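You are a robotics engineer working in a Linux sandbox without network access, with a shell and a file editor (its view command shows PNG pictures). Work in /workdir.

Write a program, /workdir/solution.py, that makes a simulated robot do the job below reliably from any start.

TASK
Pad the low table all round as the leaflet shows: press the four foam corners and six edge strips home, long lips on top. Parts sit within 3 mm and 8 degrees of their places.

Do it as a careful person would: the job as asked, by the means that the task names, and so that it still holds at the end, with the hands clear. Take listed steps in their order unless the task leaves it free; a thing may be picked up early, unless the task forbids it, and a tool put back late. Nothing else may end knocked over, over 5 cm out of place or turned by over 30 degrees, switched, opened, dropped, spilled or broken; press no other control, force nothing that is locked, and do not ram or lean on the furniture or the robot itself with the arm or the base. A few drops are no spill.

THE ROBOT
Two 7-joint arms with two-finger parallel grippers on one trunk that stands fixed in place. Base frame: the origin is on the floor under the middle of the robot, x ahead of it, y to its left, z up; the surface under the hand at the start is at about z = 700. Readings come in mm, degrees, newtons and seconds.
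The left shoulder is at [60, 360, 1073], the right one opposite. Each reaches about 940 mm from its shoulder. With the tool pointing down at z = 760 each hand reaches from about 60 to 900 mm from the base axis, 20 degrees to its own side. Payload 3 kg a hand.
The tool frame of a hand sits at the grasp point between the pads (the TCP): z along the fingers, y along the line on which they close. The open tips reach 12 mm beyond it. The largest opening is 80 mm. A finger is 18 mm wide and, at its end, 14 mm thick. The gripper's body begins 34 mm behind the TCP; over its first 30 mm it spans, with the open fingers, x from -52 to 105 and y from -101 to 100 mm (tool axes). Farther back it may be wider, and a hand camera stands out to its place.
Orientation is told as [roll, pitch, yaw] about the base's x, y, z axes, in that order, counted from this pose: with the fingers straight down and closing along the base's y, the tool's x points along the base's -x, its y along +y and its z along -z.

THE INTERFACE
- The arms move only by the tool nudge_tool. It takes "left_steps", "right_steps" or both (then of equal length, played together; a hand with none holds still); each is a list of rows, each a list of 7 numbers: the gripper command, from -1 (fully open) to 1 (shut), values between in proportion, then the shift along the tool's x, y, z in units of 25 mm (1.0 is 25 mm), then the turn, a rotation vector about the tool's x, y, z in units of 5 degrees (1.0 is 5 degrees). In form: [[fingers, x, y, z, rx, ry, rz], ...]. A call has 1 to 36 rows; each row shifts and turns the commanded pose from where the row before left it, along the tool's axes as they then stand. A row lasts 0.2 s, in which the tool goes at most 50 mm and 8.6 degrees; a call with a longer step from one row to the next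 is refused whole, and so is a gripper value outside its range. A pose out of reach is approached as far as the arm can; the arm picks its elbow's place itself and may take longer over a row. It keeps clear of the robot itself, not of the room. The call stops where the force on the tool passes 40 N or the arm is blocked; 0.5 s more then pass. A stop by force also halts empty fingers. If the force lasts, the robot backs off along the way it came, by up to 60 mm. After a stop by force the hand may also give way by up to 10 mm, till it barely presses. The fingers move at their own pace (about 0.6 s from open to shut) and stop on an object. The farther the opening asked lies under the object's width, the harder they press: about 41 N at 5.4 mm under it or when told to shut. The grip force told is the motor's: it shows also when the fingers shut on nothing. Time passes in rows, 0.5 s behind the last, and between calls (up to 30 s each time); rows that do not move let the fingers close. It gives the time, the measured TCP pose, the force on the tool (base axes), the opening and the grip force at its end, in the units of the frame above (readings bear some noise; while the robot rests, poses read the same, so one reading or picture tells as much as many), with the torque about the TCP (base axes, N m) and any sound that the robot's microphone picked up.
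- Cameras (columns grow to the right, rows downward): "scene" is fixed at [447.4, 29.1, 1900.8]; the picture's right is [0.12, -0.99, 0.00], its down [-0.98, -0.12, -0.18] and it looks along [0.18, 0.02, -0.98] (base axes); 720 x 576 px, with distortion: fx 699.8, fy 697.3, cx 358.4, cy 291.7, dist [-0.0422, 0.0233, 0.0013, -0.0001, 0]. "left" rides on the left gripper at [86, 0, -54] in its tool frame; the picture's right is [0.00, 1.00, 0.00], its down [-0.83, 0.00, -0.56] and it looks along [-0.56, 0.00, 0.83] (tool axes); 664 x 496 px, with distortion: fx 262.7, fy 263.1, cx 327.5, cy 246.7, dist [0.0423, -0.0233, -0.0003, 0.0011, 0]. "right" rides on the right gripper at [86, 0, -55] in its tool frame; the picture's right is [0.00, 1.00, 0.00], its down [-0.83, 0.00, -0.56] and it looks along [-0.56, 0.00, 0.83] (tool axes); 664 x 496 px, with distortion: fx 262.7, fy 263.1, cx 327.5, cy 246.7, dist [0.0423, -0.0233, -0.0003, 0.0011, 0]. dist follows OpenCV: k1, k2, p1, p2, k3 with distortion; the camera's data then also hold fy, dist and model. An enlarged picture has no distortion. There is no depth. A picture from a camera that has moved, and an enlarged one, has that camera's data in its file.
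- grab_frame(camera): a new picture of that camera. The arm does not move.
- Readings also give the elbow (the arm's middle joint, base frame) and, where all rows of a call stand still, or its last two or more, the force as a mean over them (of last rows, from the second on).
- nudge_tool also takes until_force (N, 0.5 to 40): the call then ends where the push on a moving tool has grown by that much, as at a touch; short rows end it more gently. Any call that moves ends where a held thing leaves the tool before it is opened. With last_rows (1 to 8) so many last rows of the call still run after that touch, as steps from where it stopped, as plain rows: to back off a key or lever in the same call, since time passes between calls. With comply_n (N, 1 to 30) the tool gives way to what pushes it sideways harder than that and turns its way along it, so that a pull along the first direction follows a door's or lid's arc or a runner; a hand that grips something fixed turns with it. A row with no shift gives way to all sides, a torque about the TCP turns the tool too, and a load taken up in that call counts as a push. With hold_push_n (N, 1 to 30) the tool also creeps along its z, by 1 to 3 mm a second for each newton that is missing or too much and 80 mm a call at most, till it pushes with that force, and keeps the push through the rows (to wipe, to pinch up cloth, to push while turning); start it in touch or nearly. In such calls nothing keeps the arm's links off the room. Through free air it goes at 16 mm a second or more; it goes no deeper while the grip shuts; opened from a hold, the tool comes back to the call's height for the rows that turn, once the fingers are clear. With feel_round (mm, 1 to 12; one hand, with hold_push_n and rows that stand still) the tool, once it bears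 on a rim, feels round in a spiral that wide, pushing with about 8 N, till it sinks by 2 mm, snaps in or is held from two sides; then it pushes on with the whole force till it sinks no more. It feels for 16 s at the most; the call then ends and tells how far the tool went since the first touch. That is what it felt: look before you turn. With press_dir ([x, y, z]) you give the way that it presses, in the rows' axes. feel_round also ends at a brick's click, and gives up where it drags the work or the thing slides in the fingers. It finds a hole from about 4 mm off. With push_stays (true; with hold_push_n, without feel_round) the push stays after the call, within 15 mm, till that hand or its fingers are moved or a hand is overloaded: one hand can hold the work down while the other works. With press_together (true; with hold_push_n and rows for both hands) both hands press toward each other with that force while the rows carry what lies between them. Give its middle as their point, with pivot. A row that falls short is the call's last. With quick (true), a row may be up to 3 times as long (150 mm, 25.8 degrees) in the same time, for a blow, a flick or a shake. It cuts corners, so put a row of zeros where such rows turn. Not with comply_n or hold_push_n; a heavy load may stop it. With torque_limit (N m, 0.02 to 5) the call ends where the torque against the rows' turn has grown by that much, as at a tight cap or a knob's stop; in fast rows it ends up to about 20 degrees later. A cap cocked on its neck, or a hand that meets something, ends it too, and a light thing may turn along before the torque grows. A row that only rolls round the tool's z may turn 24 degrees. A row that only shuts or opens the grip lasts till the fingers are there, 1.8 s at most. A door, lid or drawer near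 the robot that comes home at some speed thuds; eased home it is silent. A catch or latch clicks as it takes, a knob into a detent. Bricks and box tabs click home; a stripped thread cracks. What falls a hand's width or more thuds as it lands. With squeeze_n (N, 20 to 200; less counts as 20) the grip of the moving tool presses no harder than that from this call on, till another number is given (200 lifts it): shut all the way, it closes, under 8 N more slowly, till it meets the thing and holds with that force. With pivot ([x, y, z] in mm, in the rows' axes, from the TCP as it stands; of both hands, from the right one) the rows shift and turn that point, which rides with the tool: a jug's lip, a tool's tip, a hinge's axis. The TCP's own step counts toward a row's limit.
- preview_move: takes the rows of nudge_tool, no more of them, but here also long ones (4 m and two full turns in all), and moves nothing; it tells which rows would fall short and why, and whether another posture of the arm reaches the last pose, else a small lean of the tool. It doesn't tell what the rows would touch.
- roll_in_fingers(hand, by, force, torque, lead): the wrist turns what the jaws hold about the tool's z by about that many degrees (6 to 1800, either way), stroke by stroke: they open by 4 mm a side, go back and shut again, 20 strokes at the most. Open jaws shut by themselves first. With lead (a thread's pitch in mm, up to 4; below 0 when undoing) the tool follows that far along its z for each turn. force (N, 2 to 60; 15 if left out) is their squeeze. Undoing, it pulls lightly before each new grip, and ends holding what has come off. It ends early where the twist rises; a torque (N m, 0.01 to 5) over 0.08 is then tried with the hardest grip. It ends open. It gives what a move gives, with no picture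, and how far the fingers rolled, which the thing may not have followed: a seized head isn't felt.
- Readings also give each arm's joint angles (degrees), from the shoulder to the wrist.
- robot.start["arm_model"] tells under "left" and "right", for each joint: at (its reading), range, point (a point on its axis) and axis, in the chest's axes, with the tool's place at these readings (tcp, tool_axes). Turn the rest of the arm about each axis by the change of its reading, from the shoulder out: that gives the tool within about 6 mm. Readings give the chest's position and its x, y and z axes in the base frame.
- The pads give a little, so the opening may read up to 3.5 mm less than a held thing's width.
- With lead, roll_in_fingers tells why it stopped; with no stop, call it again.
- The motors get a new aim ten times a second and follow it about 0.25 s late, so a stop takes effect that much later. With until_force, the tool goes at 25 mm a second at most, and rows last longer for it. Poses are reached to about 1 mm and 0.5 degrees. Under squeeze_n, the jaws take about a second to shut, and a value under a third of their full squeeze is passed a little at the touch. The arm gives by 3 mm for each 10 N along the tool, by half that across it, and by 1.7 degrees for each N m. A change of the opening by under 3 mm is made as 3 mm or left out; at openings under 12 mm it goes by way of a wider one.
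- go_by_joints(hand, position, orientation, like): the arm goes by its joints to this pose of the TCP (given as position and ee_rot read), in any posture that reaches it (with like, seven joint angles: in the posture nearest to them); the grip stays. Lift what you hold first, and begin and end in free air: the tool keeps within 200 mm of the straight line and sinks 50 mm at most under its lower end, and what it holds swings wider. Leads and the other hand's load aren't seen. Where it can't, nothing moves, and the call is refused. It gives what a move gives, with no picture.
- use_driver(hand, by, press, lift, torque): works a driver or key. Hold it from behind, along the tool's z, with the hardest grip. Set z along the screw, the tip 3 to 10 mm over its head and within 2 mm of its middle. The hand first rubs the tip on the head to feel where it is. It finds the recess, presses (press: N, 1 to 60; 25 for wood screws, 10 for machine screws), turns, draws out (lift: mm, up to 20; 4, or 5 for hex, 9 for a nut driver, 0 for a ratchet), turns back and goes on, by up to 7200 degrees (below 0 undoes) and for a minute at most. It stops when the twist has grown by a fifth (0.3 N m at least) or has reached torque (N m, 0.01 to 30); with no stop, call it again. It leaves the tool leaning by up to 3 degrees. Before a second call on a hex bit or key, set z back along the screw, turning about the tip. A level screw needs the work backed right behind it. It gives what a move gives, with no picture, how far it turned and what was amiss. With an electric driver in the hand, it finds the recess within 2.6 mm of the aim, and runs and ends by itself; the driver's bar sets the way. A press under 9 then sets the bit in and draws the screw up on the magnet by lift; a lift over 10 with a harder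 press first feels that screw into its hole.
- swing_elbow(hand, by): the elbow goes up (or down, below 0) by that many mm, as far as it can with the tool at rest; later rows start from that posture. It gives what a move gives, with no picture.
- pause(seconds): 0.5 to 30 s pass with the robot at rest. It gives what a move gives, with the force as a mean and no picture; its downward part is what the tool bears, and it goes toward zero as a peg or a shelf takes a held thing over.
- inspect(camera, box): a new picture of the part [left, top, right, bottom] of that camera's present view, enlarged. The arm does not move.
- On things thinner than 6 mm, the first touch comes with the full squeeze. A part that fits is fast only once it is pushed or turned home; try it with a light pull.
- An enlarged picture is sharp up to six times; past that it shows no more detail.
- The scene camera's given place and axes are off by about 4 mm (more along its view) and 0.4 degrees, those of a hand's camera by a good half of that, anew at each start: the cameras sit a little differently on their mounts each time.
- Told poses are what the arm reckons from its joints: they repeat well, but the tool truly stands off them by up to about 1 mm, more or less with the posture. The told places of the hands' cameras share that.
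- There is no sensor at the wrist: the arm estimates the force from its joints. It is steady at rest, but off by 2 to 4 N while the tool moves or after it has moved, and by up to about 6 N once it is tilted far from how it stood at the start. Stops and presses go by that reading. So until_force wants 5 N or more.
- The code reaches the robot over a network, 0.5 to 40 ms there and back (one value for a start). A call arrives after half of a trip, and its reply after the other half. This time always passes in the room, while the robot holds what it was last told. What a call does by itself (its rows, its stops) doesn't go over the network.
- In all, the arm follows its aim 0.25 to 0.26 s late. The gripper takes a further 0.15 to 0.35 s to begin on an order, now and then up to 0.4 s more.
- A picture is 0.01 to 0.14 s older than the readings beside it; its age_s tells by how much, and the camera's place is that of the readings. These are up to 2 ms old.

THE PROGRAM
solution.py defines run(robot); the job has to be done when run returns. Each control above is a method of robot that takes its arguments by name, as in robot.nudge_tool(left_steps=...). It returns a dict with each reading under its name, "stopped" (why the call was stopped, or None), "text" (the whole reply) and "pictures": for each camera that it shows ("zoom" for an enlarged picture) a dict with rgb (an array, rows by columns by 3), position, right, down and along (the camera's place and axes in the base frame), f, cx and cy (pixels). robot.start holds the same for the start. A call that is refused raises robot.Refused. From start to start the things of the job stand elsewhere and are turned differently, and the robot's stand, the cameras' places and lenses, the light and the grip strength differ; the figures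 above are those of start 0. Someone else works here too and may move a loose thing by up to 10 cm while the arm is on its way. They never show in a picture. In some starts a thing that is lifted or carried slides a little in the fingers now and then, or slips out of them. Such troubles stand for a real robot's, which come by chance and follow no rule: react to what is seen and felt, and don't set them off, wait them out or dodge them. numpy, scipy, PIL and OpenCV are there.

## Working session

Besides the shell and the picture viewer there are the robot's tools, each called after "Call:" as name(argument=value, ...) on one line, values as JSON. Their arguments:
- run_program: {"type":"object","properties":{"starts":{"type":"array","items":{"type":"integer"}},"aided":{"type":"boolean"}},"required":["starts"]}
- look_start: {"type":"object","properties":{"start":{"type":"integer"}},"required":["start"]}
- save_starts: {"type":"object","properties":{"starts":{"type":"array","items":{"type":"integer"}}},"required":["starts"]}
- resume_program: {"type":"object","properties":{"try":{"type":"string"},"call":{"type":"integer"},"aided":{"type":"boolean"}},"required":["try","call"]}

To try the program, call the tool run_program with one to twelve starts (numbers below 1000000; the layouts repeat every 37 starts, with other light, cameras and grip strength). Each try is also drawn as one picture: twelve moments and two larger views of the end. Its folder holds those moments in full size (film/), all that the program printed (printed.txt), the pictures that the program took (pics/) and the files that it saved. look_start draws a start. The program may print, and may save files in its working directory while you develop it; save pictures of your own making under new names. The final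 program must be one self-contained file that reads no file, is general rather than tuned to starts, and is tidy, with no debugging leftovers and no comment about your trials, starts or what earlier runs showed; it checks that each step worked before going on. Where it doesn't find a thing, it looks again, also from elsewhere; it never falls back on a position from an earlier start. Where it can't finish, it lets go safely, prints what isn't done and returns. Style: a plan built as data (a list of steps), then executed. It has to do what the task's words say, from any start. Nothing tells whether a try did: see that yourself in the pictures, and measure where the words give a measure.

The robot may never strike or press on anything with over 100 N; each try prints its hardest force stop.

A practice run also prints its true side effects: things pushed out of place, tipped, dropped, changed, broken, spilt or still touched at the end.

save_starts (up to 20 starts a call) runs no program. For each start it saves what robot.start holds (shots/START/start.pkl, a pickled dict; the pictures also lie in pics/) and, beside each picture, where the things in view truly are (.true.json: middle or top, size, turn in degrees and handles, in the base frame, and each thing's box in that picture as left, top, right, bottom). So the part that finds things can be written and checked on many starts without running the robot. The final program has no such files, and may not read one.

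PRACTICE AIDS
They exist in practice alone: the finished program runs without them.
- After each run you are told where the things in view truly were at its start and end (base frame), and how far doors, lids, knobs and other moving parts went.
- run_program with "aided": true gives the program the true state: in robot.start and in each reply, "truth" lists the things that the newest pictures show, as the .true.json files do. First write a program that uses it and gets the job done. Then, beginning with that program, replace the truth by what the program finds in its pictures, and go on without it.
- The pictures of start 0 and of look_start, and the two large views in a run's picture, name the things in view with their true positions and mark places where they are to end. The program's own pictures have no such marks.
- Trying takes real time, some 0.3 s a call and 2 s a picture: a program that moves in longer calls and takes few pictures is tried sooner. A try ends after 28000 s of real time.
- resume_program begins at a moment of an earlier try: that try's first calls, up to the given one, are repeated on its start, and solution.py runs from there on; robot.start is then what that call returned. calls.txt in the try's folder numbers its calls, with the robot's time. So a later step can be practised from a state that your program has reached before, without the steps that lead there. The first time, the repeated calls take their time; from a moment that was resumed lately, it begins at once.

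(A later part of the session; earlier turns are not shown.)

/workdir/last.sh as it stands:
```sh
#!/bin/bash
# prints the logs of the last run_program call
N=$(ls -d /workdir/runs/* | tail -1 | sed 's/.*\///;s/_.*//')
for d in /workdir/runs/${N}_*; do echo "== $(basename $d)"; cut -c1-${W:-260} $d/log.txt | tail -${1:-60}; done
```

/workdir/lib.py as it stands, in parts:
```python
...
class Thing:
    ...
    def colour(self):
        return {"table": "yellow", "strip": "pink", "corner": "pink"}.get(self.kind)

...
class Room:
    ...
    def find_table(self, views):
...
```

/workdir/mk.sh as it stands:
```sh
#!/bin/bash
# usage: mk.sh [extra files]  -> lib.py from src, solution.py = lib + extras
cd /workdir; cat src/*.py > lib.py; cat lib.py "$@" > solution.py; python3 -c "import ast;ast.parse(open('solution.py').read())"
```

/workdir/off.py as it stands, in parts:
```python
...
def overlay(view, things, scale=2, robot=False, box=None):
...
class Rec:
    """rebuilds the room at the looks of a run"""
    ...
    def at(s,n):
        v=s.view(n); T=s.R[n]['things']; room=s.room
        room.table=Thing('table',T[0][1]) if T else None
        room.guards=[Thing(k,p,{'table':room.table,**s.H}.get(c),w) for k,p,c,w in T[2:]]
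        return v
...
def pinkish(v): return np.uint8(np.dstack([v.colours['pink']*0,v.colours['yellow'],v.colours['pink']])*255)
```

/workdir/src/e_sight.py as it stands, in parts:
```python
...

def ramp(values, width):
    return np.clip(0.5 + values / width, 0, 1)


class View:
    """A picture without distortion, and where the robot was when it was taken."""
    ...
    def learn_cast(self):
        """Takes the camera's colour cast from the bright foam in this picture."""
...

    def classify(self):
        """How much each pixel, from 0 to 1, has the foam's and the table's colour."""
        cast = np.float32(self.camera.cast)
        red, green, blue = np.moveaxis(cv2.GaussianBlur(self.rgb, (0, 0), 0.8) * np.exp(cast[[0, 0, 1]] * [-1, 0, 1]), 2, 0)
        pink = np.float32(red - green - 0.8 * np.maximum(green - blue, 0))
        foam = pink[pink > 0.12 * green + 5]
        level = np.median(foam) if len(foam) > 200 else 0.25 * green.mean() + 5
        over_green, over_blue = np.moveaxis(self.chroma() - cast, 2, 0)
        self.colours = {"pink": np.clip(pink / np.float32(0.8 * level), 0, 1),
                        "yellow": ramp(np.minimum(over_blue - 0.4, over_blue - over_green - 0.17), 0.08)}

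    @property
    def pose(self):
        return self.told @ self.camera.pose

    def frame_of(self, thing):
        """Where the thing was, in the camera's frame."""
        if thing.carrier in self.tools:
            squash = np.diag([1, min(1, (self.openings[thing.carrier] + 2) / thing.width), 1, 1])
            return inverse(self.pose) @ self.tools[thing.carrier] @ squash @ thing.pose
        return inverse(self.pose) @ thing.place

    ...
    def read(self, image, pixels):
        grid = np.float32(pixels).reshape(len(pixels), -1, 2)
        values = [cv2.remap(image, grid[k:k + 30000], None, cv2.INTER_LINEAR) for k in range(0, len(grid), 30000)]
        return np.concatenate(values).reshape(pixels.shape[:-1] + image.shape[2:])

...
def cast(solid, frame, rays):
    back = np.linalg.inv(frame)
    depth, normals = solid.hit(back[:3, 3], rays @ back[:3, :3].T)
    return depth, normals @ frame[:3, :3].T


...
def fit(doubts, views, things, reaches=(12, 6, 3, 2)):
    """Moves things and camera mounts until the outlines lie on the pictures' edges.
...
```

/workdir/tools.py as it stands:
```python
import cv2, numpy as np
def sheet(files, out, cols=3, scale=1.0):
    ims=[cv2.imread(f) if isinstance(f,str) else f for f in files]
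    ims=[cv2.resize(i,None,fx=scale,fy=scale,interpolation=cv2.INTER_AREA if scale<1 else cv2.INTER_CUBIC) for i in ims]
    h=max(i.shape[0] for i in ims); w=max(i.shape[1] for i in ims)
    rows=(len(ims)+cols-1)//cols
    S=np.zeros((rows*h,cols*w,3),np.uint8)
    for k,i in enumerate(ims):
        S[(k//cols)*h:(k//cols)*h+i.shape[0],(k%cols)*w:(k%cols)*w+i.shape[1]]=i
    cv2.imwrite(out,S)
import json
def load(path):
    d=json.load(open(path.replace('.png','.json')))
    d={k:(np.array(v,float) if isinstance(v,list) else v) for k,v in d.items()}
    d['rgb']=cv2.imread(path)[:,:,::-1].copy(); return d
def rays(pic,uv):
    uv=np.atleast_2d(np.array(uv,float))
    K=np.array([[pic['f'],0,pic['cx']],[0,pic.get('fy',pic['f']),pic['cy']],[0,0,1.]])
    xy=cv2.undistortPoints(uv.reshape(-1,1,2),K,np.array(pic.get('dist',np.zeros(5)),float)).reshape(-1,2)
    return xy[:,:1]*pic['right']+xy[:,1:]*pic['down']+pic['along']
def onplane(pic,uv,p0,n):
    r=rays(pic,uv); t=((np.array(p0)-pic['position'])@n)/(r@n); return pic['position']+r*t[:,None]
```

```bash
cd /workdir; W=230 ./last.sh 130
```

```text
== 020_start22
#0 t=0 survey
  #4 fit table None ok 0.89 232 moved [-7.6  5.8  1.2  1.3 -3.2 -0.6] err [ 0.9  5.7 -0. ] dyaw -0.2 tilt 3.5/3 
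  #10 survey [ 0.3 -0.6 -6.7  0.1 -0.  -0.3] [-2.1 -1.3  0.  -0.2  0.1 -0.2] 10 [543.5  55.4 847.9] err [0.2 0.3 0.8] dyaw 0.3 tilt 3.1/3
#10 t=20 bring_within_reach
#10 t=20 pad one corner of the first long side
  #10 choose right [ 567.2 -354.   736. ] grip 3
  #12 fit corner None ok 0.94 95 moved [-0.2 -0.3 -3.4  0.2  0.1 -0.2] err [-0.4 -0.5  0.6] dyaw 0.3 tilt 0.4/90 
  #14 fit table None ok 0.92 121 moved [ 1.8  0.3  0.3 -0.2 -0.2  0.1] err [2.2 0.3 1.1] dyaw 0.3 tilt 3.3/3 
    #16 stopped in row 8 (left hand): the force on the tool changed by as much as was asked; the commanded pose now li []
  #21 hold_table [-1.1  0.3 21.9] [45.5 64.2 19.5]
  #24 fit corner None ok 0.85 198 moved [-0.4 -0.8  0.1 -0.4  0.1 -0.1] err [-0.8 -1.2  0.6] dyaw 0.1 tilt 0.6/90 
  #34 hold_table [-1.  -0.2 21.8] [45.5 64.2 19.5]
  #35 fit corner right ok 0.69 76 moved [-2.  -0.7 -0.5  0.9  0.9 -1.9] err [-3.3 -1.6 -0.7] dyaw -1.0 tilt 3.2/88 open 62.2 1.3N
  #35 fit table None ok 0.70 42 moved [-0.1 -1.2 -0.4  1.6  0.5  0.3] err [1.5 1.  0.7] dyaw 0.6 tilt 3.0/3 
  #41 fit corner right ok 0.71 83 moved [ 0.3 -0.4  0.2 -0.3 -0.1  0.6] err [-3.6 -2.3 -0.4] dyaw -0.7 tilt 3.0/90 open 62.2 1.0N
  #41 fit table None ok 0.55 59 moved [-1.7 -1.2 -0.4 -0.4 -0.9  0.2] err [ 1.  -0.7  0.2] dyaw 0.8 tilt 3.8/3 
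  #43 fit corner right ok 0.77 77 moved [ 0.7  0.7  0.4  0.5 -1.1  0.6] err [-3.  -1.5  0.8] dyaw -0.6 tilt 3.0/89 open 67.0 15.9N
  #43 fit table None ok 0.57 85 moved [ 0.5  1.1 -1.6 -0.9 -0.2 -0.6] err [ 1.7 -0.5 -1.3] dyaw 0.2 tilt 3.9/3 
  #47 fit corner right ok 0.78 81 moved [ 0.4  0.4 -0.1  0.1  0.1  0.2] err [-2.7 -1.2  0.6] dyaw -0.5 tilt 4.0/87 open 67.0 15.6N
  #47 fit table None ok 0.55 106 moved [ 0.3 -0.2 -0.4 -0.1  0.   0.1] err [ 2.  -0.9 -1.7] dyaw 0.3 tilt 3.9/3 
  #52 fit corner right ok 0.80 84 moved [-0.3 -0.2 -0.2 -0.1 -0.2 -0.1] err [-2.2 -1.6  0.7] dyaw -0.5 tilt 4.0/87 open 67.0 16.3N
  #52 fit table None ok 0.55 128 moved [-0.1 -0.5 -0.2  0.1 -0.1  0.2] err [ 1.9 -1.2 -2. ] dyaw 0.5 tilt 4.0/3 
    #58 stopped in row 10 (right hand): the force on the tool changed by as much as was asked; the commanded pose now  []
    #71  ['heard: snap']
  #71 push_home True past 1.27 F -6.51 [ 6.2 -2.4 -2. ]
  #74 fit corner table ok 0.89 109 moved [ 2.1  0.1 -0.4  0.2 -1.1 -0.3] err [-1.9 -1.   0.3] dyaw 0.3 tilt 3.2/88 
#74 t=97 pad the other corner of the first long side
  #74 choose right [ 567.7 -255.8  732.8] grip 10
  #76 fit corner None ok 1.00 70 moved [-1.2 -0.6  0.1  0.3  0.1 -0. ] err [-1.5 -1.2  0.9] dyaw -0.1 tilt 0.6/90 
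  #76 hold_table [-0.2  0.8  1.6] [47.  66.1 21.8]
  #79 fit corner None ok 0.94 172 moved [ 0.7 -0.6 -0.6  0.4  0.2  0.1] err [-0.8 -1.8  0.4] dyaw 0.1 tilt 1.0/90 
  #89 hold_table [0.  0.5 0. ] [46.8 66.  21.7]
  #90 fit corner right ok 0.82 87 moved [ 1.6 -1.8 -2.2  0.7 -1.9  1.3] err [ 1.3 -1.6 -1.6] dyaw 1.9 tilt 5.4/93 open 62.2 1.3N
  #90 fit table None ok 0.61 53 moved [-2.   3.   1.   0.8  0.8  0.2] err [ 0.6  1.1 -1.1] dyaw 0.7 tilt 3.3/3 
  #96 fit corner right ok 0.79 86 moved [ 0.8 -0.3 -0.4 -0.8  0.2 -0.9] err [ 2.2 -1.8 -1.6] dyaw 0.7 tilt 3.6/91 open 62.2 1.8N
  #96 fit table None ok 0.71 90 moved [-1.2  0.2  0.4 -0.5  0.7 -0.3] err [-1.4  0.7 -0.7] dyaw 0.4 tilt 2.6/3 
  #98 fit corner right ok 0.95 102 moved [-1.5  0.4  1.7  0.1  1.2 -0.3] err [ 0.9 -1.4 -0.2] dyaw -0.1 tilt 2.0/91 open 65.9 10.6N
  #98 fit table None ok 0.69 107 moved [-0.7 -0.2 -0.  -0.   0.4  0. ] err [-2.5  0.5 -0.8] dyaw 0.4 tilt 2.2/3 
  #102 fit corner right ok 0.96 109 moved [ 0.2  0.2  0.2  0.1  0.7 -0.2] err [ 1.2 -1.1  0. ] dyaw 0.1 tilt 2.0/92 open 67.0 16.0N
  #102 fit table None ok 0.74 131 moved [-0.   0.1 -0.2  0.   0.1  0. ] err [-2.6  0.7 -1. ] dyaw 0.5 tilt 2.1/3 
  #108 fit corner right ok 0.99 111 moved [-0.3 -0.1 -0.2 -0.   0.1 -0.1] err [ 0.5 -1.7 -0.2] dyaw 0.4 tilt 2.1/92 open 67.0 15.8N
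  #108 fit table None ok 0.78 155 moved [-0.  -0.1 -0.   0.   0.   0. ] err [-2.7  0.7 -1. ] dyaw 0.5 tilt 2.1/3 
  #123 push_home False past 6.6 F -5.83 [-0.4 -6.2 -3.7]
  TROUBLE in pad the corner has not snapped on
#124 t=151 recover
#125 t=153 pad the other corner of the first long side
  #128 fit table None ok 0.97 108 moved [ 7.8  8.3  1.7 -1.1 -1.4 -0.9] err [-3.1  0.3  1.1] dyaw 0.6 tilt 3.6/3 
    #130 stopped in row 8 (left hand): the force on the tool changed by as much as was asked; the commanded pose now li []
  #133 hold_table [-0.9  2.  23.1] [-45.3  64.3  19.1]
  #134 fit corner right ok 0.97 107 moved [ 0.6  0.1 -1.6  2.3 -1.5  0.9] err [ 0.9 -1.1 -0.2] dyaw -0.3 tilt 3.0/94 open 65.9 13.1N
  #134 fit table None FAIL 0.52 35 moved [0. 0. 0. 0. 0. 0.] err [-3.1  0.3  1.1] dyaw 0.6 tilt 3.6/3 
  TROUBLE in pad the table is not where it was
#134 t=165 recover
#135 t=168 pad the other corner of the first long side
  #138 fit table None ok 0.96 152 moved [ 3.   0.   1.1  0.8 -0.   0. ] err [-0.   1.4  2.3] dyaw 0.6 tilt 3.5/3 
    #140 stopped in row 9 (left hand): the force on the tool changed by as much as was asked; the commanded pose now li []
  #142 hold_table [-2.7  2.5 20.5] [-45.1  64.3  16.8]
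  #143 fit corner right ok 0.86 95 moved [-0.6  0.3  0.6  0.4  0.3  0.3] err [ 0.8 -1.4  1.2] dyaw 0.2 tilt 3.1/93 open 65.9 13.8N
  #143 fit table None ok 0.62 41 moved [ 1.  -1.5 -0.2 -0.1 -0.3 -0.1] err [ 1.4 -0.2  2.1] dyaw 0.5 tilt 3.8/3 
  #149 fit corner right ok 0.99 111 moved [ 0.5  0.1 -0.4 -0.4  0.4 -0.5] err [ 0.3 -1.   0.4] dyaw -0.4 tilt 3.8/94 open 65.9 13.9N
  #149 fit table None ok 0.74 75 moved [-1.  -0.1 -0.5 -0.   0.7 -0. ] err [-0.5 -0.4  1.6] dyaw 0.4 tilt 3.1/3 
  #152 fit corner right ok 1.00 113 moved [ 0.   0.  -0.  -0.  -0.1 -0. ] err [ 1.3 -1.5  0.1] dyaw 0.1 tilt 3.1/93 open 65.9 13.3N
  #152 fit table None ok 0.79 100 moved [ 0.2  0.2 -0.3  0.1 -0.   0.1] err [-0.3 -0.1  1.3] dyaw 0.5 tilt 3.1/3 
  #157 fit corner right ok 0.99 112 moved [-0.  -0.1  0.1 -0.  -0.  -0.1] err [ 1.3 -1.5  0.1] dyaw 0.1 tilt 2.9/93 open 65.9 13.6N
  #157 fit table None ok 0.82 125 moved [-0.1  0.1 -0.3  0.1  0.2  0. ] err [-0.5  0.1  0.9] dyaw 0.6 tilt 2.9/3 
  #162 fit corner right ok 0.99 112 moved [-0.1 -0.   0.2  0.1  0.   0.1] err [ 0.7 -1.   0.4] dyaw -0.3 tilt 2.8/93 open 65.9 13.3N
  #162 fit table None ok 0.85 148 moved [-0.1 -0.  -0.1 -0.   0.1 -0. ] err [-0.7  0.   0.9] dyaw 0.6 tilt 2.9/3 
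    #172  ['heard: snap']
  #172 push_home True past 0.98 F -7.63 [ 2.2 -9.8  1.5]
  #175 fit corner table ok 0.96 98 moved [ 0.4 -0.7 -1.   1.1  0.6  0. ] err [ 0.2 -0.6  0.8] dyaw 0.6 tilt 1.7/92 
#175 t=206 pad one strip of the first long side
  #175 choose right [ 660.2 -305.4  732.3] grip 13
  #177 fit strip None ok 1.00 79 moved [ 0.6  1.2  1.1  0.2  0.1 -0.1] err [-0.2  0.7  1.4] dyaw -0.2 tilt 0.5/90 
  #180 fit table None ok 0.89 239 moved [-0.1  1.4  1.1 -0.1 -0.5  0.1] err [-0.2  1.4  2. ] dyaw 0.6 tilt 3.3/3 
    #182 stopped in row 9 (left hand): the force on the tool changed by as much as was asked; the commanded pose now li []
  #187 hold_table [-3.1  2.  23.4] [43.8 64.3 17.9]
  #190 fit strip None FAIL 0.33 80 moved [0. 0. 0. 0. 0. 0.] err [-25.1 -54.8   0.9] dyaw -0.2 tilt 0.5/90 
  TROUBLE in pad the strip is not where it was
#190 t=228 recover
#191 t=230 search
  #195 fit table None ok 0.91 345 moved [ 1.1 -0.6 -0.8 -0.1  0.2 -0.1] err [0.6 0.7 1.2] dyaw -0.5 tilt 3.1/3 
#195 t=239 pad one strip of the first long side
  #195 choose right [ 687.6 -250.4  732.5] grip 13
  #197 fit strip None ok 0.99 76 moved [1.1 0.1 1.  0.2 0.2 0.6] err [-0.4  0.7  1.5] dyaw 0.4 tilt 0.8/90 
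  #199 fit table None ok 0.90 235 moved [-0.9  0.3  1.1  0.1 -0.2  0.1] err [-0.   1.1  2.3] dyaw -0.3 tilt 3.3/3 
    #201 stopped in row 10 (left hand): the force on the tool changed by as much as was asked; the commanded pose now l []
  #205 hold_table [-1.3  0.4 22.2] [45.4 64.  17.8]
  #208 fit strip None ok 1.00 213 moved [-0.3 -0.2 -0.   0.2  1.2  0.1] err [-0.7  0.5  1.5] dyaw 0.5 tilt 0.5/90 
  #218 hold_table [-1.7  0.5 22.3] [45.4 63.9 17.9]
  #219 fit strip right ok 0.93 123 moved [-0.4 -0.7 -0.1  0.4 -0.6  0.7] err [ 0.1 -1.3  1.3] dyaw 0.2 tilt 2.8/92 open 31.8 2.3N
  #219 fit table None ok 0.72 48 moved [-0.5 -2.3  0.3 -0.4  0.2  0.1] err [-0.8 -1.6  2.6] dyaw -0.2 tilt 3.1/3 
  #225 fit strip right ok 0.93 117 moved [ 0.2 -0.2 -0.3 -0.3 -0.2  0. ] err [-0.1 -1.2  1.1] dyaw -0.3 tilt 3.4/92 open 31.8 1.6N
  #225 fit table None ok 0.61 75 moved [ 1.5  0.5 -0.9  0.2  0.1 -0. ] err [ 0.5 -0.8  1.7] dyaw -0.2 tilt 3.0/3 
  #231 fit strip right ok 0.96 121 moved [ 0.  -0.1  0.  -0.2  0.5 -0.1] err [ 0.1 -0.5  1.2] dyaw -0.4 tilt 3.2/91 open 31.8 1.7N
  #231 fit table None FAIL 0.54 103 moved [0. 0. 0. 0. 0. 0.] err [ 0.5 -0.8  1.7] dyaw -0.2 tilt 3.0/3 
  TROUBLE in pad the table is not where it was
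#231 t=290 recover
#232 t=292 pad one strip of the first long side
  #235 fit table None ok 0.89 229 moved [-1.1  2.   0.4  0.1 -0.4 -0.2] err [-0.1  1.3  2.1] dyaw -0.4 tilt 3.3/3 
    #237 stopped in row 10 (left hand): the force on the tool changed by as much as was asked; the commanded pose now l []
  #241 hold_table [-3.1  1.  23.1] [46.3 64.7 18.1]
  #242 fit strip right ok 0.98 134 moved [-0.2  0.1 -0.1  0.1  0.2 -0.1] err [-0.1 -1.2  1.1] dyaw -0.0 tilt 2.9/92 open 31.8 1.6N
  #242 fit table None ok 0.69 48 moved [-0.8 -2.1 -0.1 -0.2  0.   0.1] err [-0.9 -0.9  2. ] dyaw 0.7 tilt 3.3/3 
  #248 fit strip right ok 0.94 117 moved [ 0.1  0.   0.2 -0.1  0.4  0. ] err [-0.4 -0.4  1.6] dyaw -0.3 tilt 3.4/92 open 31.8 1.7N
  #248 fit table None ok 0.57 68 moved [ 0.2 -0.1  0.1 -0.1  0.1 -0.1] err [-0.8 -1.1  2. ] dyaw 0.6 tilt 3.2/3 
  #254 fit strip right ok 0.95 116 moved [ 0.2  0.1 -0.1 -0.1  0.3  0. ] err [-0.  -0.5  1.5] dyaw 0.4 tilt 3.8/93 open 31.8 1.3N
  #254 fit table None FAIL 0.54 105 moved [0. 0. 0. 0. 0. 0.] err [-0.8 -1.1  2. ] dyaw 0.6 tilt 3.2/3 
  TROUBLE in pad the table is not where it was
#254 t=314 recover
#255 t=316 pad one strip of the first long side
  #258 fit table None ok 0.91 242 moved [ 0.4  2.3  0.1  0.2 -0.1  0. ] err [-0.2  1.4  2.1] dyaw 0.6 tilt 3.3/3 
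    #260 stopped in row 10 (left hand): the force on the tool changed by as much as was asked; the commanded pose now l []
  #264 hold_table [-1.7  1.9 21.6] [45.  64.6 17.8]
  #265 fit strip right ok 0.99 134 moved [-0.5 -0.2 -0.3 -0.  -0.7 -0.1] err [-0.4 -1.2  1.6] dyaw -0.3 tilt 2.8/93 open 31.8 2.2N
  #265 fit table None ok 0.73 51 moved [ 0.2 -2.5 -0.1 -0.2  0.2  0.2] err [-0.3 -1.4  2. ] dyaw 0.8 tilt 3.1/3 
  #270 fit strip right ok 0.95 122 moved [ 0.  -0.  -0.   0.1  0.1  0.1] err [-0.9 -0.8  1.5] dyaw -0.1 tilt 2.9/92 open 31.8 2.3N
  #270 fit table None ok 0.60 72 moved [ 0.1  0.1 -0.2  0.1 -0.  -0.1] err [-0.1 -1.1  1.7] dyaw 0.7 tilt 3.1/3 
  #276 fit strip right ok 0.96 119 moved [ 0.5  0.1  0.1 -0.1  0.2 -0. ] err [ 0.4 -0.9  1.4] dyaw -0.1 tilt 3.1/93 open 31.8 2.2N
  #276 fit table None FAIL 0.53 104 moved [0. 0. 0. 0. 0. 0.] err [-0.1 -1.1  1.7] dyaw 0.7 tilt 3.1/3 
  TROUBLE in pad the table is not where it was
== 020_start36
#0 t=0 survey
  #4 fit table None ok 0.77 203 moved [ 2.8  5.4  8.6  0.2 -0.8  0.4] err [ 3.8 -0.3 -0.6] dyaw -0.0 tilt 0.8/0 
  #10 survey [-0.4 -0.6 -3.5 -0.2 -0.3  0.1] [-1.2 -0.4  1.3 -0.  -0.1  0.1] 10 [710.   79.  855.6] err [-1.  -0.7  0.4] dyaw -0.1 tilt 0.6/0
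#10 t=20 bring_within_reach
  #14 fit table None ok 0.62 176 moved [ 2.5 -0.6 -1.2  0.6  0.2 -0.1] err [ 1.4 -0.6 -0.8] dyaw -0.1 tilt 0.1/0 
  #17 both [ 1.3  8.4 -2. ] [-0.4 -6.6 -1.6] err [ 2.4 -0.6 -0.8] dyaw -0.1 tilt 0.1/0
  #18 both [ 1.9  7.5 -6.4] [ 0.2 -8.9 -5.2] err [  3.4  -0.6 -27.8] dyaw -0.1 tilt 0.1/0
  #19 both [ 0.2  9.2 -4.7] [  4.2 -10.4  -5.4] err [   5.8 -150.6  -27.7] dyaw -12.1 tilt 0.1/1
  #20 both [0.9 4.1 2.4] [ 0.8 -6.   0.4] err [ 5.2 -0.8  7.4] dyaw 0.9 tilt 0.6/6
  #21 both [ 1.5 -0.7  0. ] [ 1.  -0.4  0.9] err [ 5.9 -2.   7.4] dyaw 0.9 tilt 0.6/6
  #22 both [ 1.6 -0.4 -0.4] [ 0.7 -0.5  0.4] err [ 5.9 -2.   7.4] dyaw 0.9 tilt 0.6/6
  #24 fit table None ok 0.78 278 moved [-4.9  8.4 -8.3 -5.5 -0.  -0.7] err [ 1.   0.1 -0.6] dyaw 0.3 tilt 6.0/6 
#24 t=79 pad one corner of the first long side
  #24 choose left [616.5 447.4 735.1] grip 5
  #26 fit corner None ok 0.87 72 moved [-0.3 -2.6 -2.5 -0.4  0.2  0.4] err [-1.7 -1.6  0.6] dyaw -0.1 tilt 0.3/90 
  #28 fit table None ok 0.91 117 moved [-2.5  0.4  1.6 -0.5 -0.1 -0. ] err [-1.3 -0.1  1. ] dyaw 0.2 tilt 6.5/6 
    #30 stopped in row 7 (right hand): the force on the tool passed its limit at 40 N (the readings are from after the []
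  #34 hold_table [-1.6 -1.7 22.8] [-44.7  65.5  17.8]
  #37 fit corner None ok 0.91 181 moved [ 0.5  0.5 -0.2 -0.5  0.3 -0.1] err [-1.2 -1.2  0.4] dyaw -0.1 tilt 0.5/90 
  #47 hold_table [-0.3 -1.3 23.1] [-44.7  65.5  17.8]
  #48 fit corner left ok 0.94 85 moved [ 2.9  3.2 -2.2 -0.7 -0.7  0.3] err [ 0.6  2.  -2. ] dyaw 0.3 tilt 5.4/85 open 62.3 1.6N
  #48 fit table None ok 0.96 107 moved [ 2.8 -0.5 -1.1  0.4  0.   0. ] err [ 1.5 -0.1 -0.1] dyaw 0.3 tilt 6.1/6 
  TROUBLE in pad the corner is not in the fingers
#54 t=122 recover
#55 t=123 search
    #56  ['heard: thud']
  #59 fit table None ok 0.97 290 moved [-2.2  0.7 -0.8  0.5 -0.1  0. ] err [-0.6  1.1 -0.9] dyaw 0.3 tilt 5.6/6 
#59 t=131 pad one corner of the first long side
  #59 choose left [618.2 354.6 732.6] grip 4
  #61 fit corner None ok 0.96 77 moved [ 1.3 -1.8 -0.2  0.2  0.1 -0.6] err [ 0.1 -1.1  0.4] dyaw 0.4 tilt 0.5/90 
  #63 fit table None ok 0.87 109 moved [ 0.6 -0.4  1.9 -0.8  0.1 -0.1] err [-0.1 -0.3  1. ] dyaw 0.2 tilt 6.4/6 
    #65 stopped in row 7 (right hand): the force on the tool passed its limit at 40 N (the readings are from after the []
  #70 hold_table [-2.1 -0.9 24.3] [-46.   65.6  17.8]
  #73 fit corner None ok 0.94 187 moved [-0.3  0.8 -0.7  0.2 -0.2 -0.1] err [-0.2 -0.2 -0.3] dyaw 0.3 tilt 0.4/90 
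  #83 hold_table [-2.3 -0.8 23.8] [-46.   65.6  17.8]
  #84 fit corner left ok 0.78 70 moved [-0.5  1.5  0.8  0.8  0.6 -0.2] err [-1.4  1.7 -1. ] dyaw -0.6 tilt 7.5/86 open 62.3 1.4N
  #84 fit table None ok 1.00 71 moved [ 0.7  0.6 -0.2  0.3  0.1  0.2] err [0.5 0.7 0.7] dyaw 0.4 tilt 6.2/6 
  #89 fit corner left ok 0.72 64 moved [ 0.1  0.2  0.1  0.4  0.3 -0.3] err [-0.7  2.2 -1.5] dyaw -0.9 tilt 6.5/86 open 62.3 1.5N
  #89 fit table None ok 1.00 120 moved [-0.1 -0.   0.1  0.2 -0.1  0. ] err [0.6 0.8 0.9] dyaw 0.5 tilt 6.0/6 
  #95 fit corner left ok 0.76 56 moved [ 1.  -1.5  1.3 -1.1 -0.7  0.3] err [-0.7  0.9 -0.4] dyaw -0.5 tilt 4.4/87 open 66.8 19.4N
  #95 fit table None ok 0.98 158 moved [ 0.  -0.1  0.5  0.3  0.1 -0.1] err [0.5 1.2 1.4] dyaw 0.4 tilt 5.7/6 
  #101 fit corner left ok 0.73 57 moved [-0.2  0.3 -0.2  0.2 -0.3 -0.2] err [ 0.   1.  -0.1] dyaw -0.8 tilt 5.6/86 open 66.8 20.0N
  #101 fit table None ok 0.93 187 moved [-0.1 -0.1 -0.7 -0.3 -0.   0. ] err [0.4 0.7 0.7] dyaw 0.4 tilt 6.0/6 
  #103 fit corner left ok 0.75 63 moved [ 0.3 -0.2  0.2 -0.1 -0.   0. ] err [-0.2  1.1  0.2] dyaw -0.8 tilt 6.0/86 open 66.8 19.5N
  #103 fit table None ok 0.94 224 moved [-0.   0.  -0.6 -0.3 -0.1  0. ] err [0.5 0.4 0.1] dyaw 0.5 tilt 6.2/6 
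    #107 stopped in row 11 (left hand): the force on the tool changed by as much as was asked; the commanded pose now l []
  #121 push_home False past 0.29 F -6.84 [3.5 5.2 7.3]
  TROUBLE in pad the corner has not snapped on
#122 t=205 recover
#123 t=207 pad one corner of the first long side
  #126 fit table None ok 0.85 113 moved [ 1.1  2.6  1.3 -0.3  0.6 -4.2] err [-3.7 -0.7  1. ] dyaw 0.2 tilt 6.5/6 
    #128 stopped in row 8 (right hand): the force on the tool changed by as much as was asked; the commanded pose now l []
  #132 hold_table [-1.  -0.5 21.7] [-45.   65.2  17.7]
  #133 fit corner left ok 0.85 73 moved [-0.8  0.9 -1.8  3.6  2.6  1.6] err [-0.4  0.8 -0.9] dyaw -0.4 tilt 10.7/83 open 66.8 19.5N
  #133 fit table None ok 1.00 67 moved [ 3.8  0.9 -0.1  0.   0.1  0.1] err [-0.   0.2  0.9] dyaw 0.3 tilt 6.5/6 
  #139 fit corner left ok 0.80 70 moved [-0.4  0.1 -0.3  0.4  0.5 -0.1] err [-1.2  0.9 -0.9] dyaw 0.3 tilt 7.2/85 open 66.8 20.1N
  #139 fit table None ok 1.00 118 moved [ 0.1 -0.9 -1.2  0.2  0.  -0.1] err [ 0.  -0.4 -0.3] dyaw 0.3 tilt 6.3/6 
  #145 fit corner left ok 0.77 53 moved [ 0.6 -0.6  0.6 -0.7 -0.8 -0.1] err [-0.7  1.1  0.2] dyaw -0.0 tilt 5.4/86 open 66.8 19.8N
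  #145 fit table None ok 0.97 152 moved [-0.1  0.4  0.1 -0.3 -0.1  0.1] err [ 0.1 -0.3 -0.2] dyaw 0.4 tilt 6.6/6 
  #151 fit corner left ok 0.90 71 moved [ 0.1 -0.2  0.2 -0.  -0.2  0. ] err [-0.6  0.2 -0.2] dyaw 0.3 tilt 6.6/85 open 66.8 19.9N
  #151 fit table None ok 0.97 185 moved [-0.  -0.1 -0.2 -0.  -0.   0. ] err [ 0.1 -0.4 -0.4] dyaw 0.4 tilt 6.6/6 
  #157 fit corner left ok 0.89 68 moved [ 0.4 -0.3  0.7 -0.4 -0.8 -0.4] err [-0.3  0.2  0.5] dyaw 0.0 tilt 5.8/85 open 66.8 19.4N
  #157 fit table None ok 0.96 222 moved [ 0.   0.1 -0.1 -0.1 -0.1  0. ] err [ 0.2 -0.4 -0.5] dyaw 0.4 tilt 6.7/6 
    #163 stopped in row 11 (left hand): the force on the tool changed by as much as was asked; the commanded pose now l []
  #177 push_home False past 2.42 F -6.85 [3.9 5.5 1.6]
  TROUBLE in pad the corner has not snapped on
#178 t=257 recover
#179 t=258 pad one corner of the first long side
  #182 fit table None ok 0.87 111 moved [-6.2  5.4  2.7  0.9  0.1  0.3] err [1.2 0.1 1.4] dyaw -0.3 tilt 5.8/6 
    #184 stopped in row 9 (right hand): the force on the tool changed by as much as was asked; the commanded pose now l []
  #188 hold_table [-0.7 -3.4 22.7] [-44.7  64.   16.5]
  #189 fit corner left ok 0.84 71 moved [-0.9  0.8 -1.1  0.1  0.7  0. ] err [-1.1  0.9 -0.6] dyaw 0.2 tilt 7.4/85 open 66.8 19.4N
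  #189 fit table None ok 1.00 64 moved [-0.6  0.8 -0.2  0.1  0.3  0.2] err [0.2 1.  1.3] dyaw -0.1 tilt 5.8/6 
  #195 fit corner left ok 0.85 70 moved [-0.3  0.3  0.1  0.2 -0.2  0.2] err [-1.3  1.6 -0.9] dyaw 0.0 tilt 5.9/87 open 66.8 19.5N
  #195 fit table None ok 0.99 113 moved [-0.1  0.5  0.1 -0.4 -0.4  0.1] err [0.7 1.  1.4] dyaw 0.0 tilt 6.2/6 
  #201 fit corner left ok 0.80 53 moved [ 0.4 -0.9  0.4 -0.6 -0.5 -0.1] err [-0.8  0.5 -0.2] dyaw -0.1 tilt 5.2/86 open 66.8 19.6N
  #201 fit table None ok 0.97 151 moved [ 0.1 -0.4 -0.6  0.1  0.3 -0.2] err [0.5 0.7 0.8] dyaw -0.2 tilt 6.1/6 
  #207 fit corner left ok 0.89 71 moved [ 0.7 -0.3  0.4 -0.2 -0.4 -0.3] err [-0.6 -0.1  0.2] dyaw -0.7 tilt 5.7/86 open 66.8 19.8N
  #207 fit table None ok 0.92 182 moved [ 0.  -0.3 -0.5  0.1 -0.1 -0. ] err [0.6 0.6 0.3] dyaw -0.2 tilt 6.0/6 
  #213 fit corner left ok 0.92 71 moved [-0.1 -0.2  0.1 -0.1 -0.4 -0.3] err [-0.   0.2 -0. ] dyaw -0.5 tilt 5.4/85 open 66.8 19.3N
  #213 fit table None ok 0.95 227 moved [ 0.   0.1  0.2 -0.   0.   0. ] err [0.6 0.7 0.5] dyaw -0.2 tilt 6.0/6 
    #219 stopped in row 9 (left hand): the force on the tool changed by as much as was asked; the commanded pose now li []
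  #233 push_home False past -0.5 F -5.91 [3.7 4.4 2.4]
  TROUBLE in pad the corner has not snapped on
```

```bash
cd /workdir; sed -n '56,60p' runs/020_start22/calls.txt | cut -c1-700; cat > t15.py <<'E'
from off import *
ims=[]
r=Rec('runs/020_start22')
for n in (52,231):
    v=r.at(n); ims+=[overlay(v,r.room.things,1,True),pinkish(v)]
r=Rec('runs/020_start36')
for n in (213,):
    v=r.at(n); ims+=[overlay(v,r.room.things,1,True),pinkish(v)]
sheet(ims,'pics/a.png',2,1)
print([ (n,r.R[n]['reading']['left_gripper_force']) for n in r.R if 40<n<60])
E
python3 t15.py
```

```text
56 79.8 s nudge_tool
57 80.5 s nudge_tool
58 83.1 s nudge_tool
59 83.8 s nudge_tool
60 85.3 s nudge_tool
[(48, 1.6), (54, 0.6), (58, 0.1), (59, 0.1)]
```

View /workdir/pics/a.png

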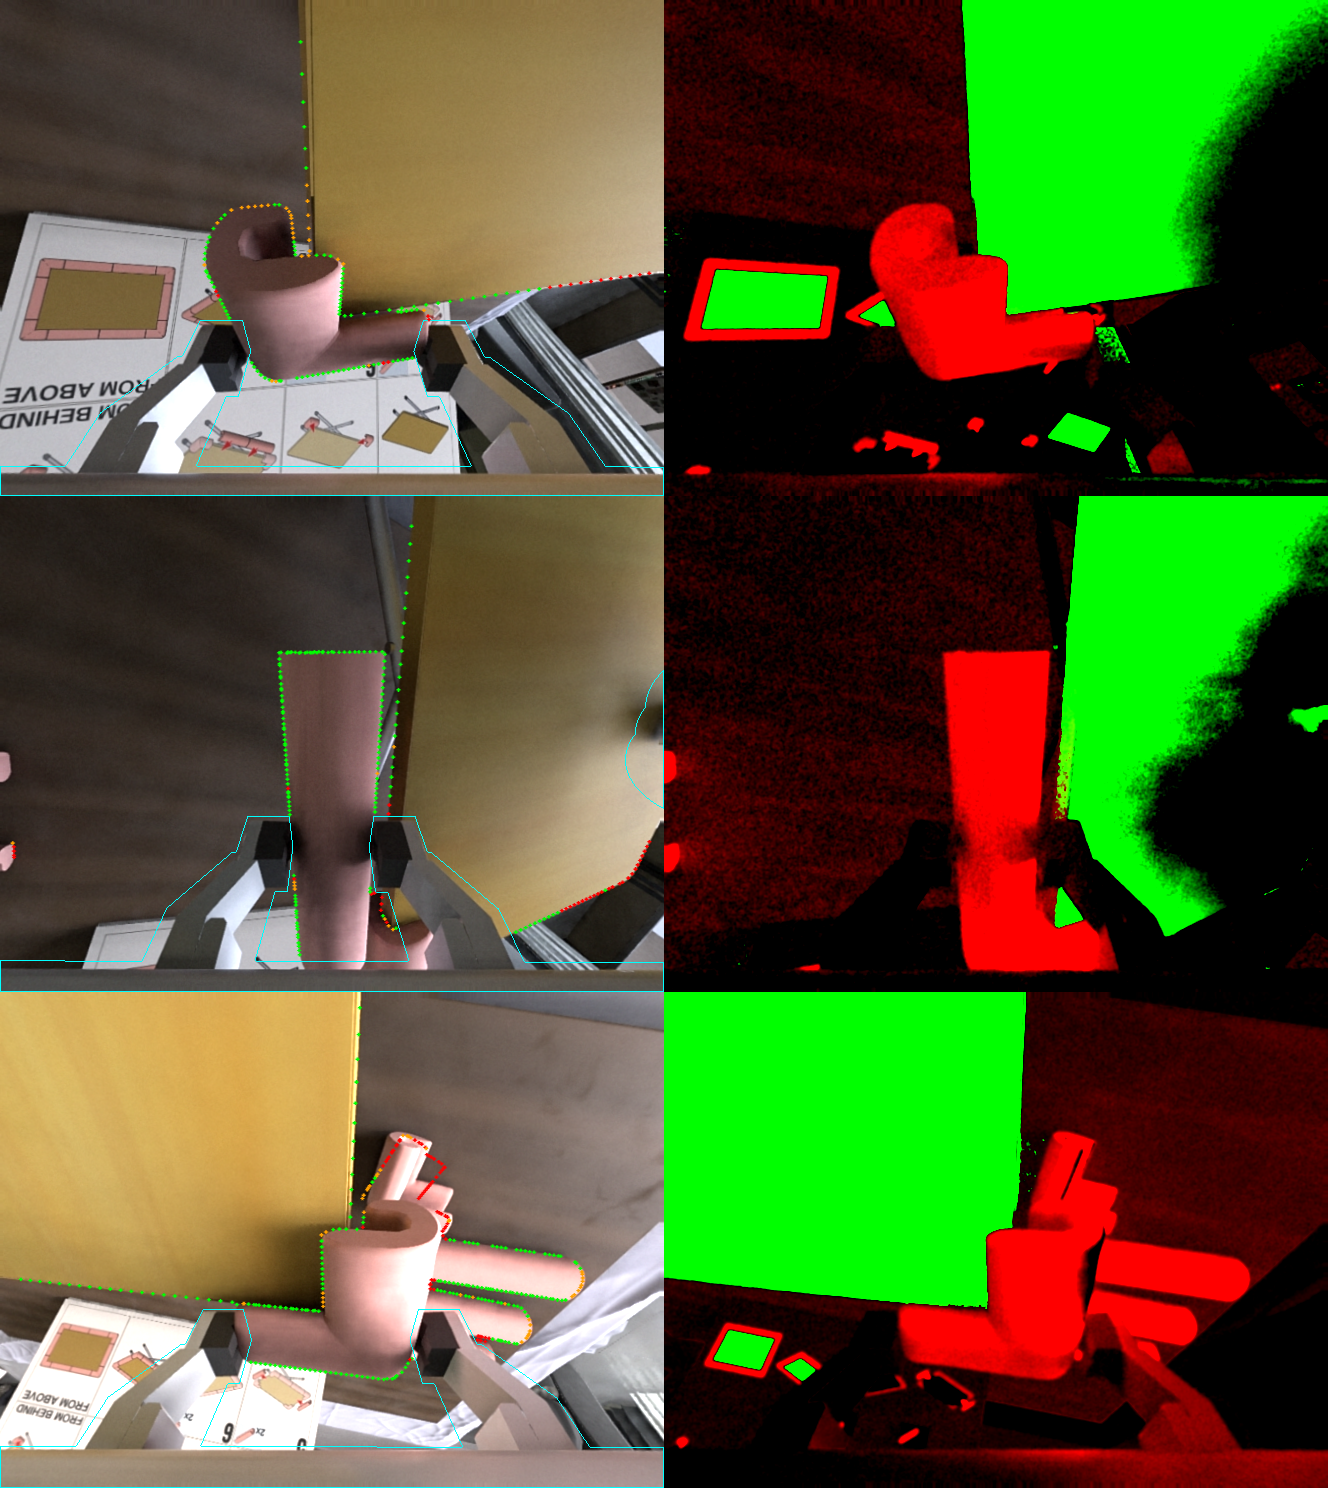

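```bash
cd /workdir; python3 - <<'E'
s=open('src/e_sight.py').read()
old=s[s.index("    def classify(self):"):s.index("    @property\n    def pose(self):\n        return self.told")]
new='''    def classify(self):
        """How much each pixel, from 0 to 1, has the foam's and the table's colour."""
        gains = np.float32(np.exp([-self.camera.cast[0], 0, self.camera.cast[1]]))
        red, green, blue = np.moveaxis(cv2.GaussianBlur(self.rgb, (0, 0), 0.8) * gains, 2, 0)
        pink = red - green - 0.8 * np.maximum(green - blue, 0)
        foam = pink[pink > 0.12 * green + 5]
        pink /= 0.8 * np.median(foam) if len(foam) > 200 else 0.2 * green.mean() + 4
        overexposed = self.rgb[..., 0] > 243
        for _ in range(12):
            pink = np.where(overexposed, cv2.dilate(pink, np.ones((5, 5))), pink)
        yellow = np.minimum(2 * green - blue - 0.9 * red - 0.1 * green, 4 * (red - green) + 0.2 * green) / (0.2 * green + 6)
        self.colours = {"pink": np.clip(pink, 0, 1), "yellow": np.clip(yellow, 0, 1)}

'''
s=s.replace(old,new)
s=s.replace("2 * green - blue - 0.9 * red - 0.1 * green","green - blue - 0.8 * np.maximum(red - green, 0)")
s=s.replace('''def ramp(values, width):
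    return np.clip(0.5 + values / width, 0, 1)


''','')
open('src/e_sight.py','w').write(s)
E
./mk.sh hook.py; cat > t15.py <<'E'
from off import *
ims=[]
for run,ns in (('020_start22',(52,231,4)),('020_start36',(213,14,24))):
  r=Rec('runs/'+run)
  for n in ns:
    v=r.at(n)
    if r.room.table is None: v.learn_cast(); r.room.find_table([v])
    print(fit({r.room.table:(10,10,5,3,3,5)},[v],r.room.things))
    ims+=[overlay(v,r.room.things,1,True),pinkish(v)]
sheet(ims,'pics/a.png',4,0.72)
E
python3 t15.py
```

```text
(0.7804878048780488, 32)
(0.5277777777777778, 38)
(0.9357798165137615, 102)
(0.925, 37)
(0.7092198581560284, 100)
(0.8021978021978022, 146)
```

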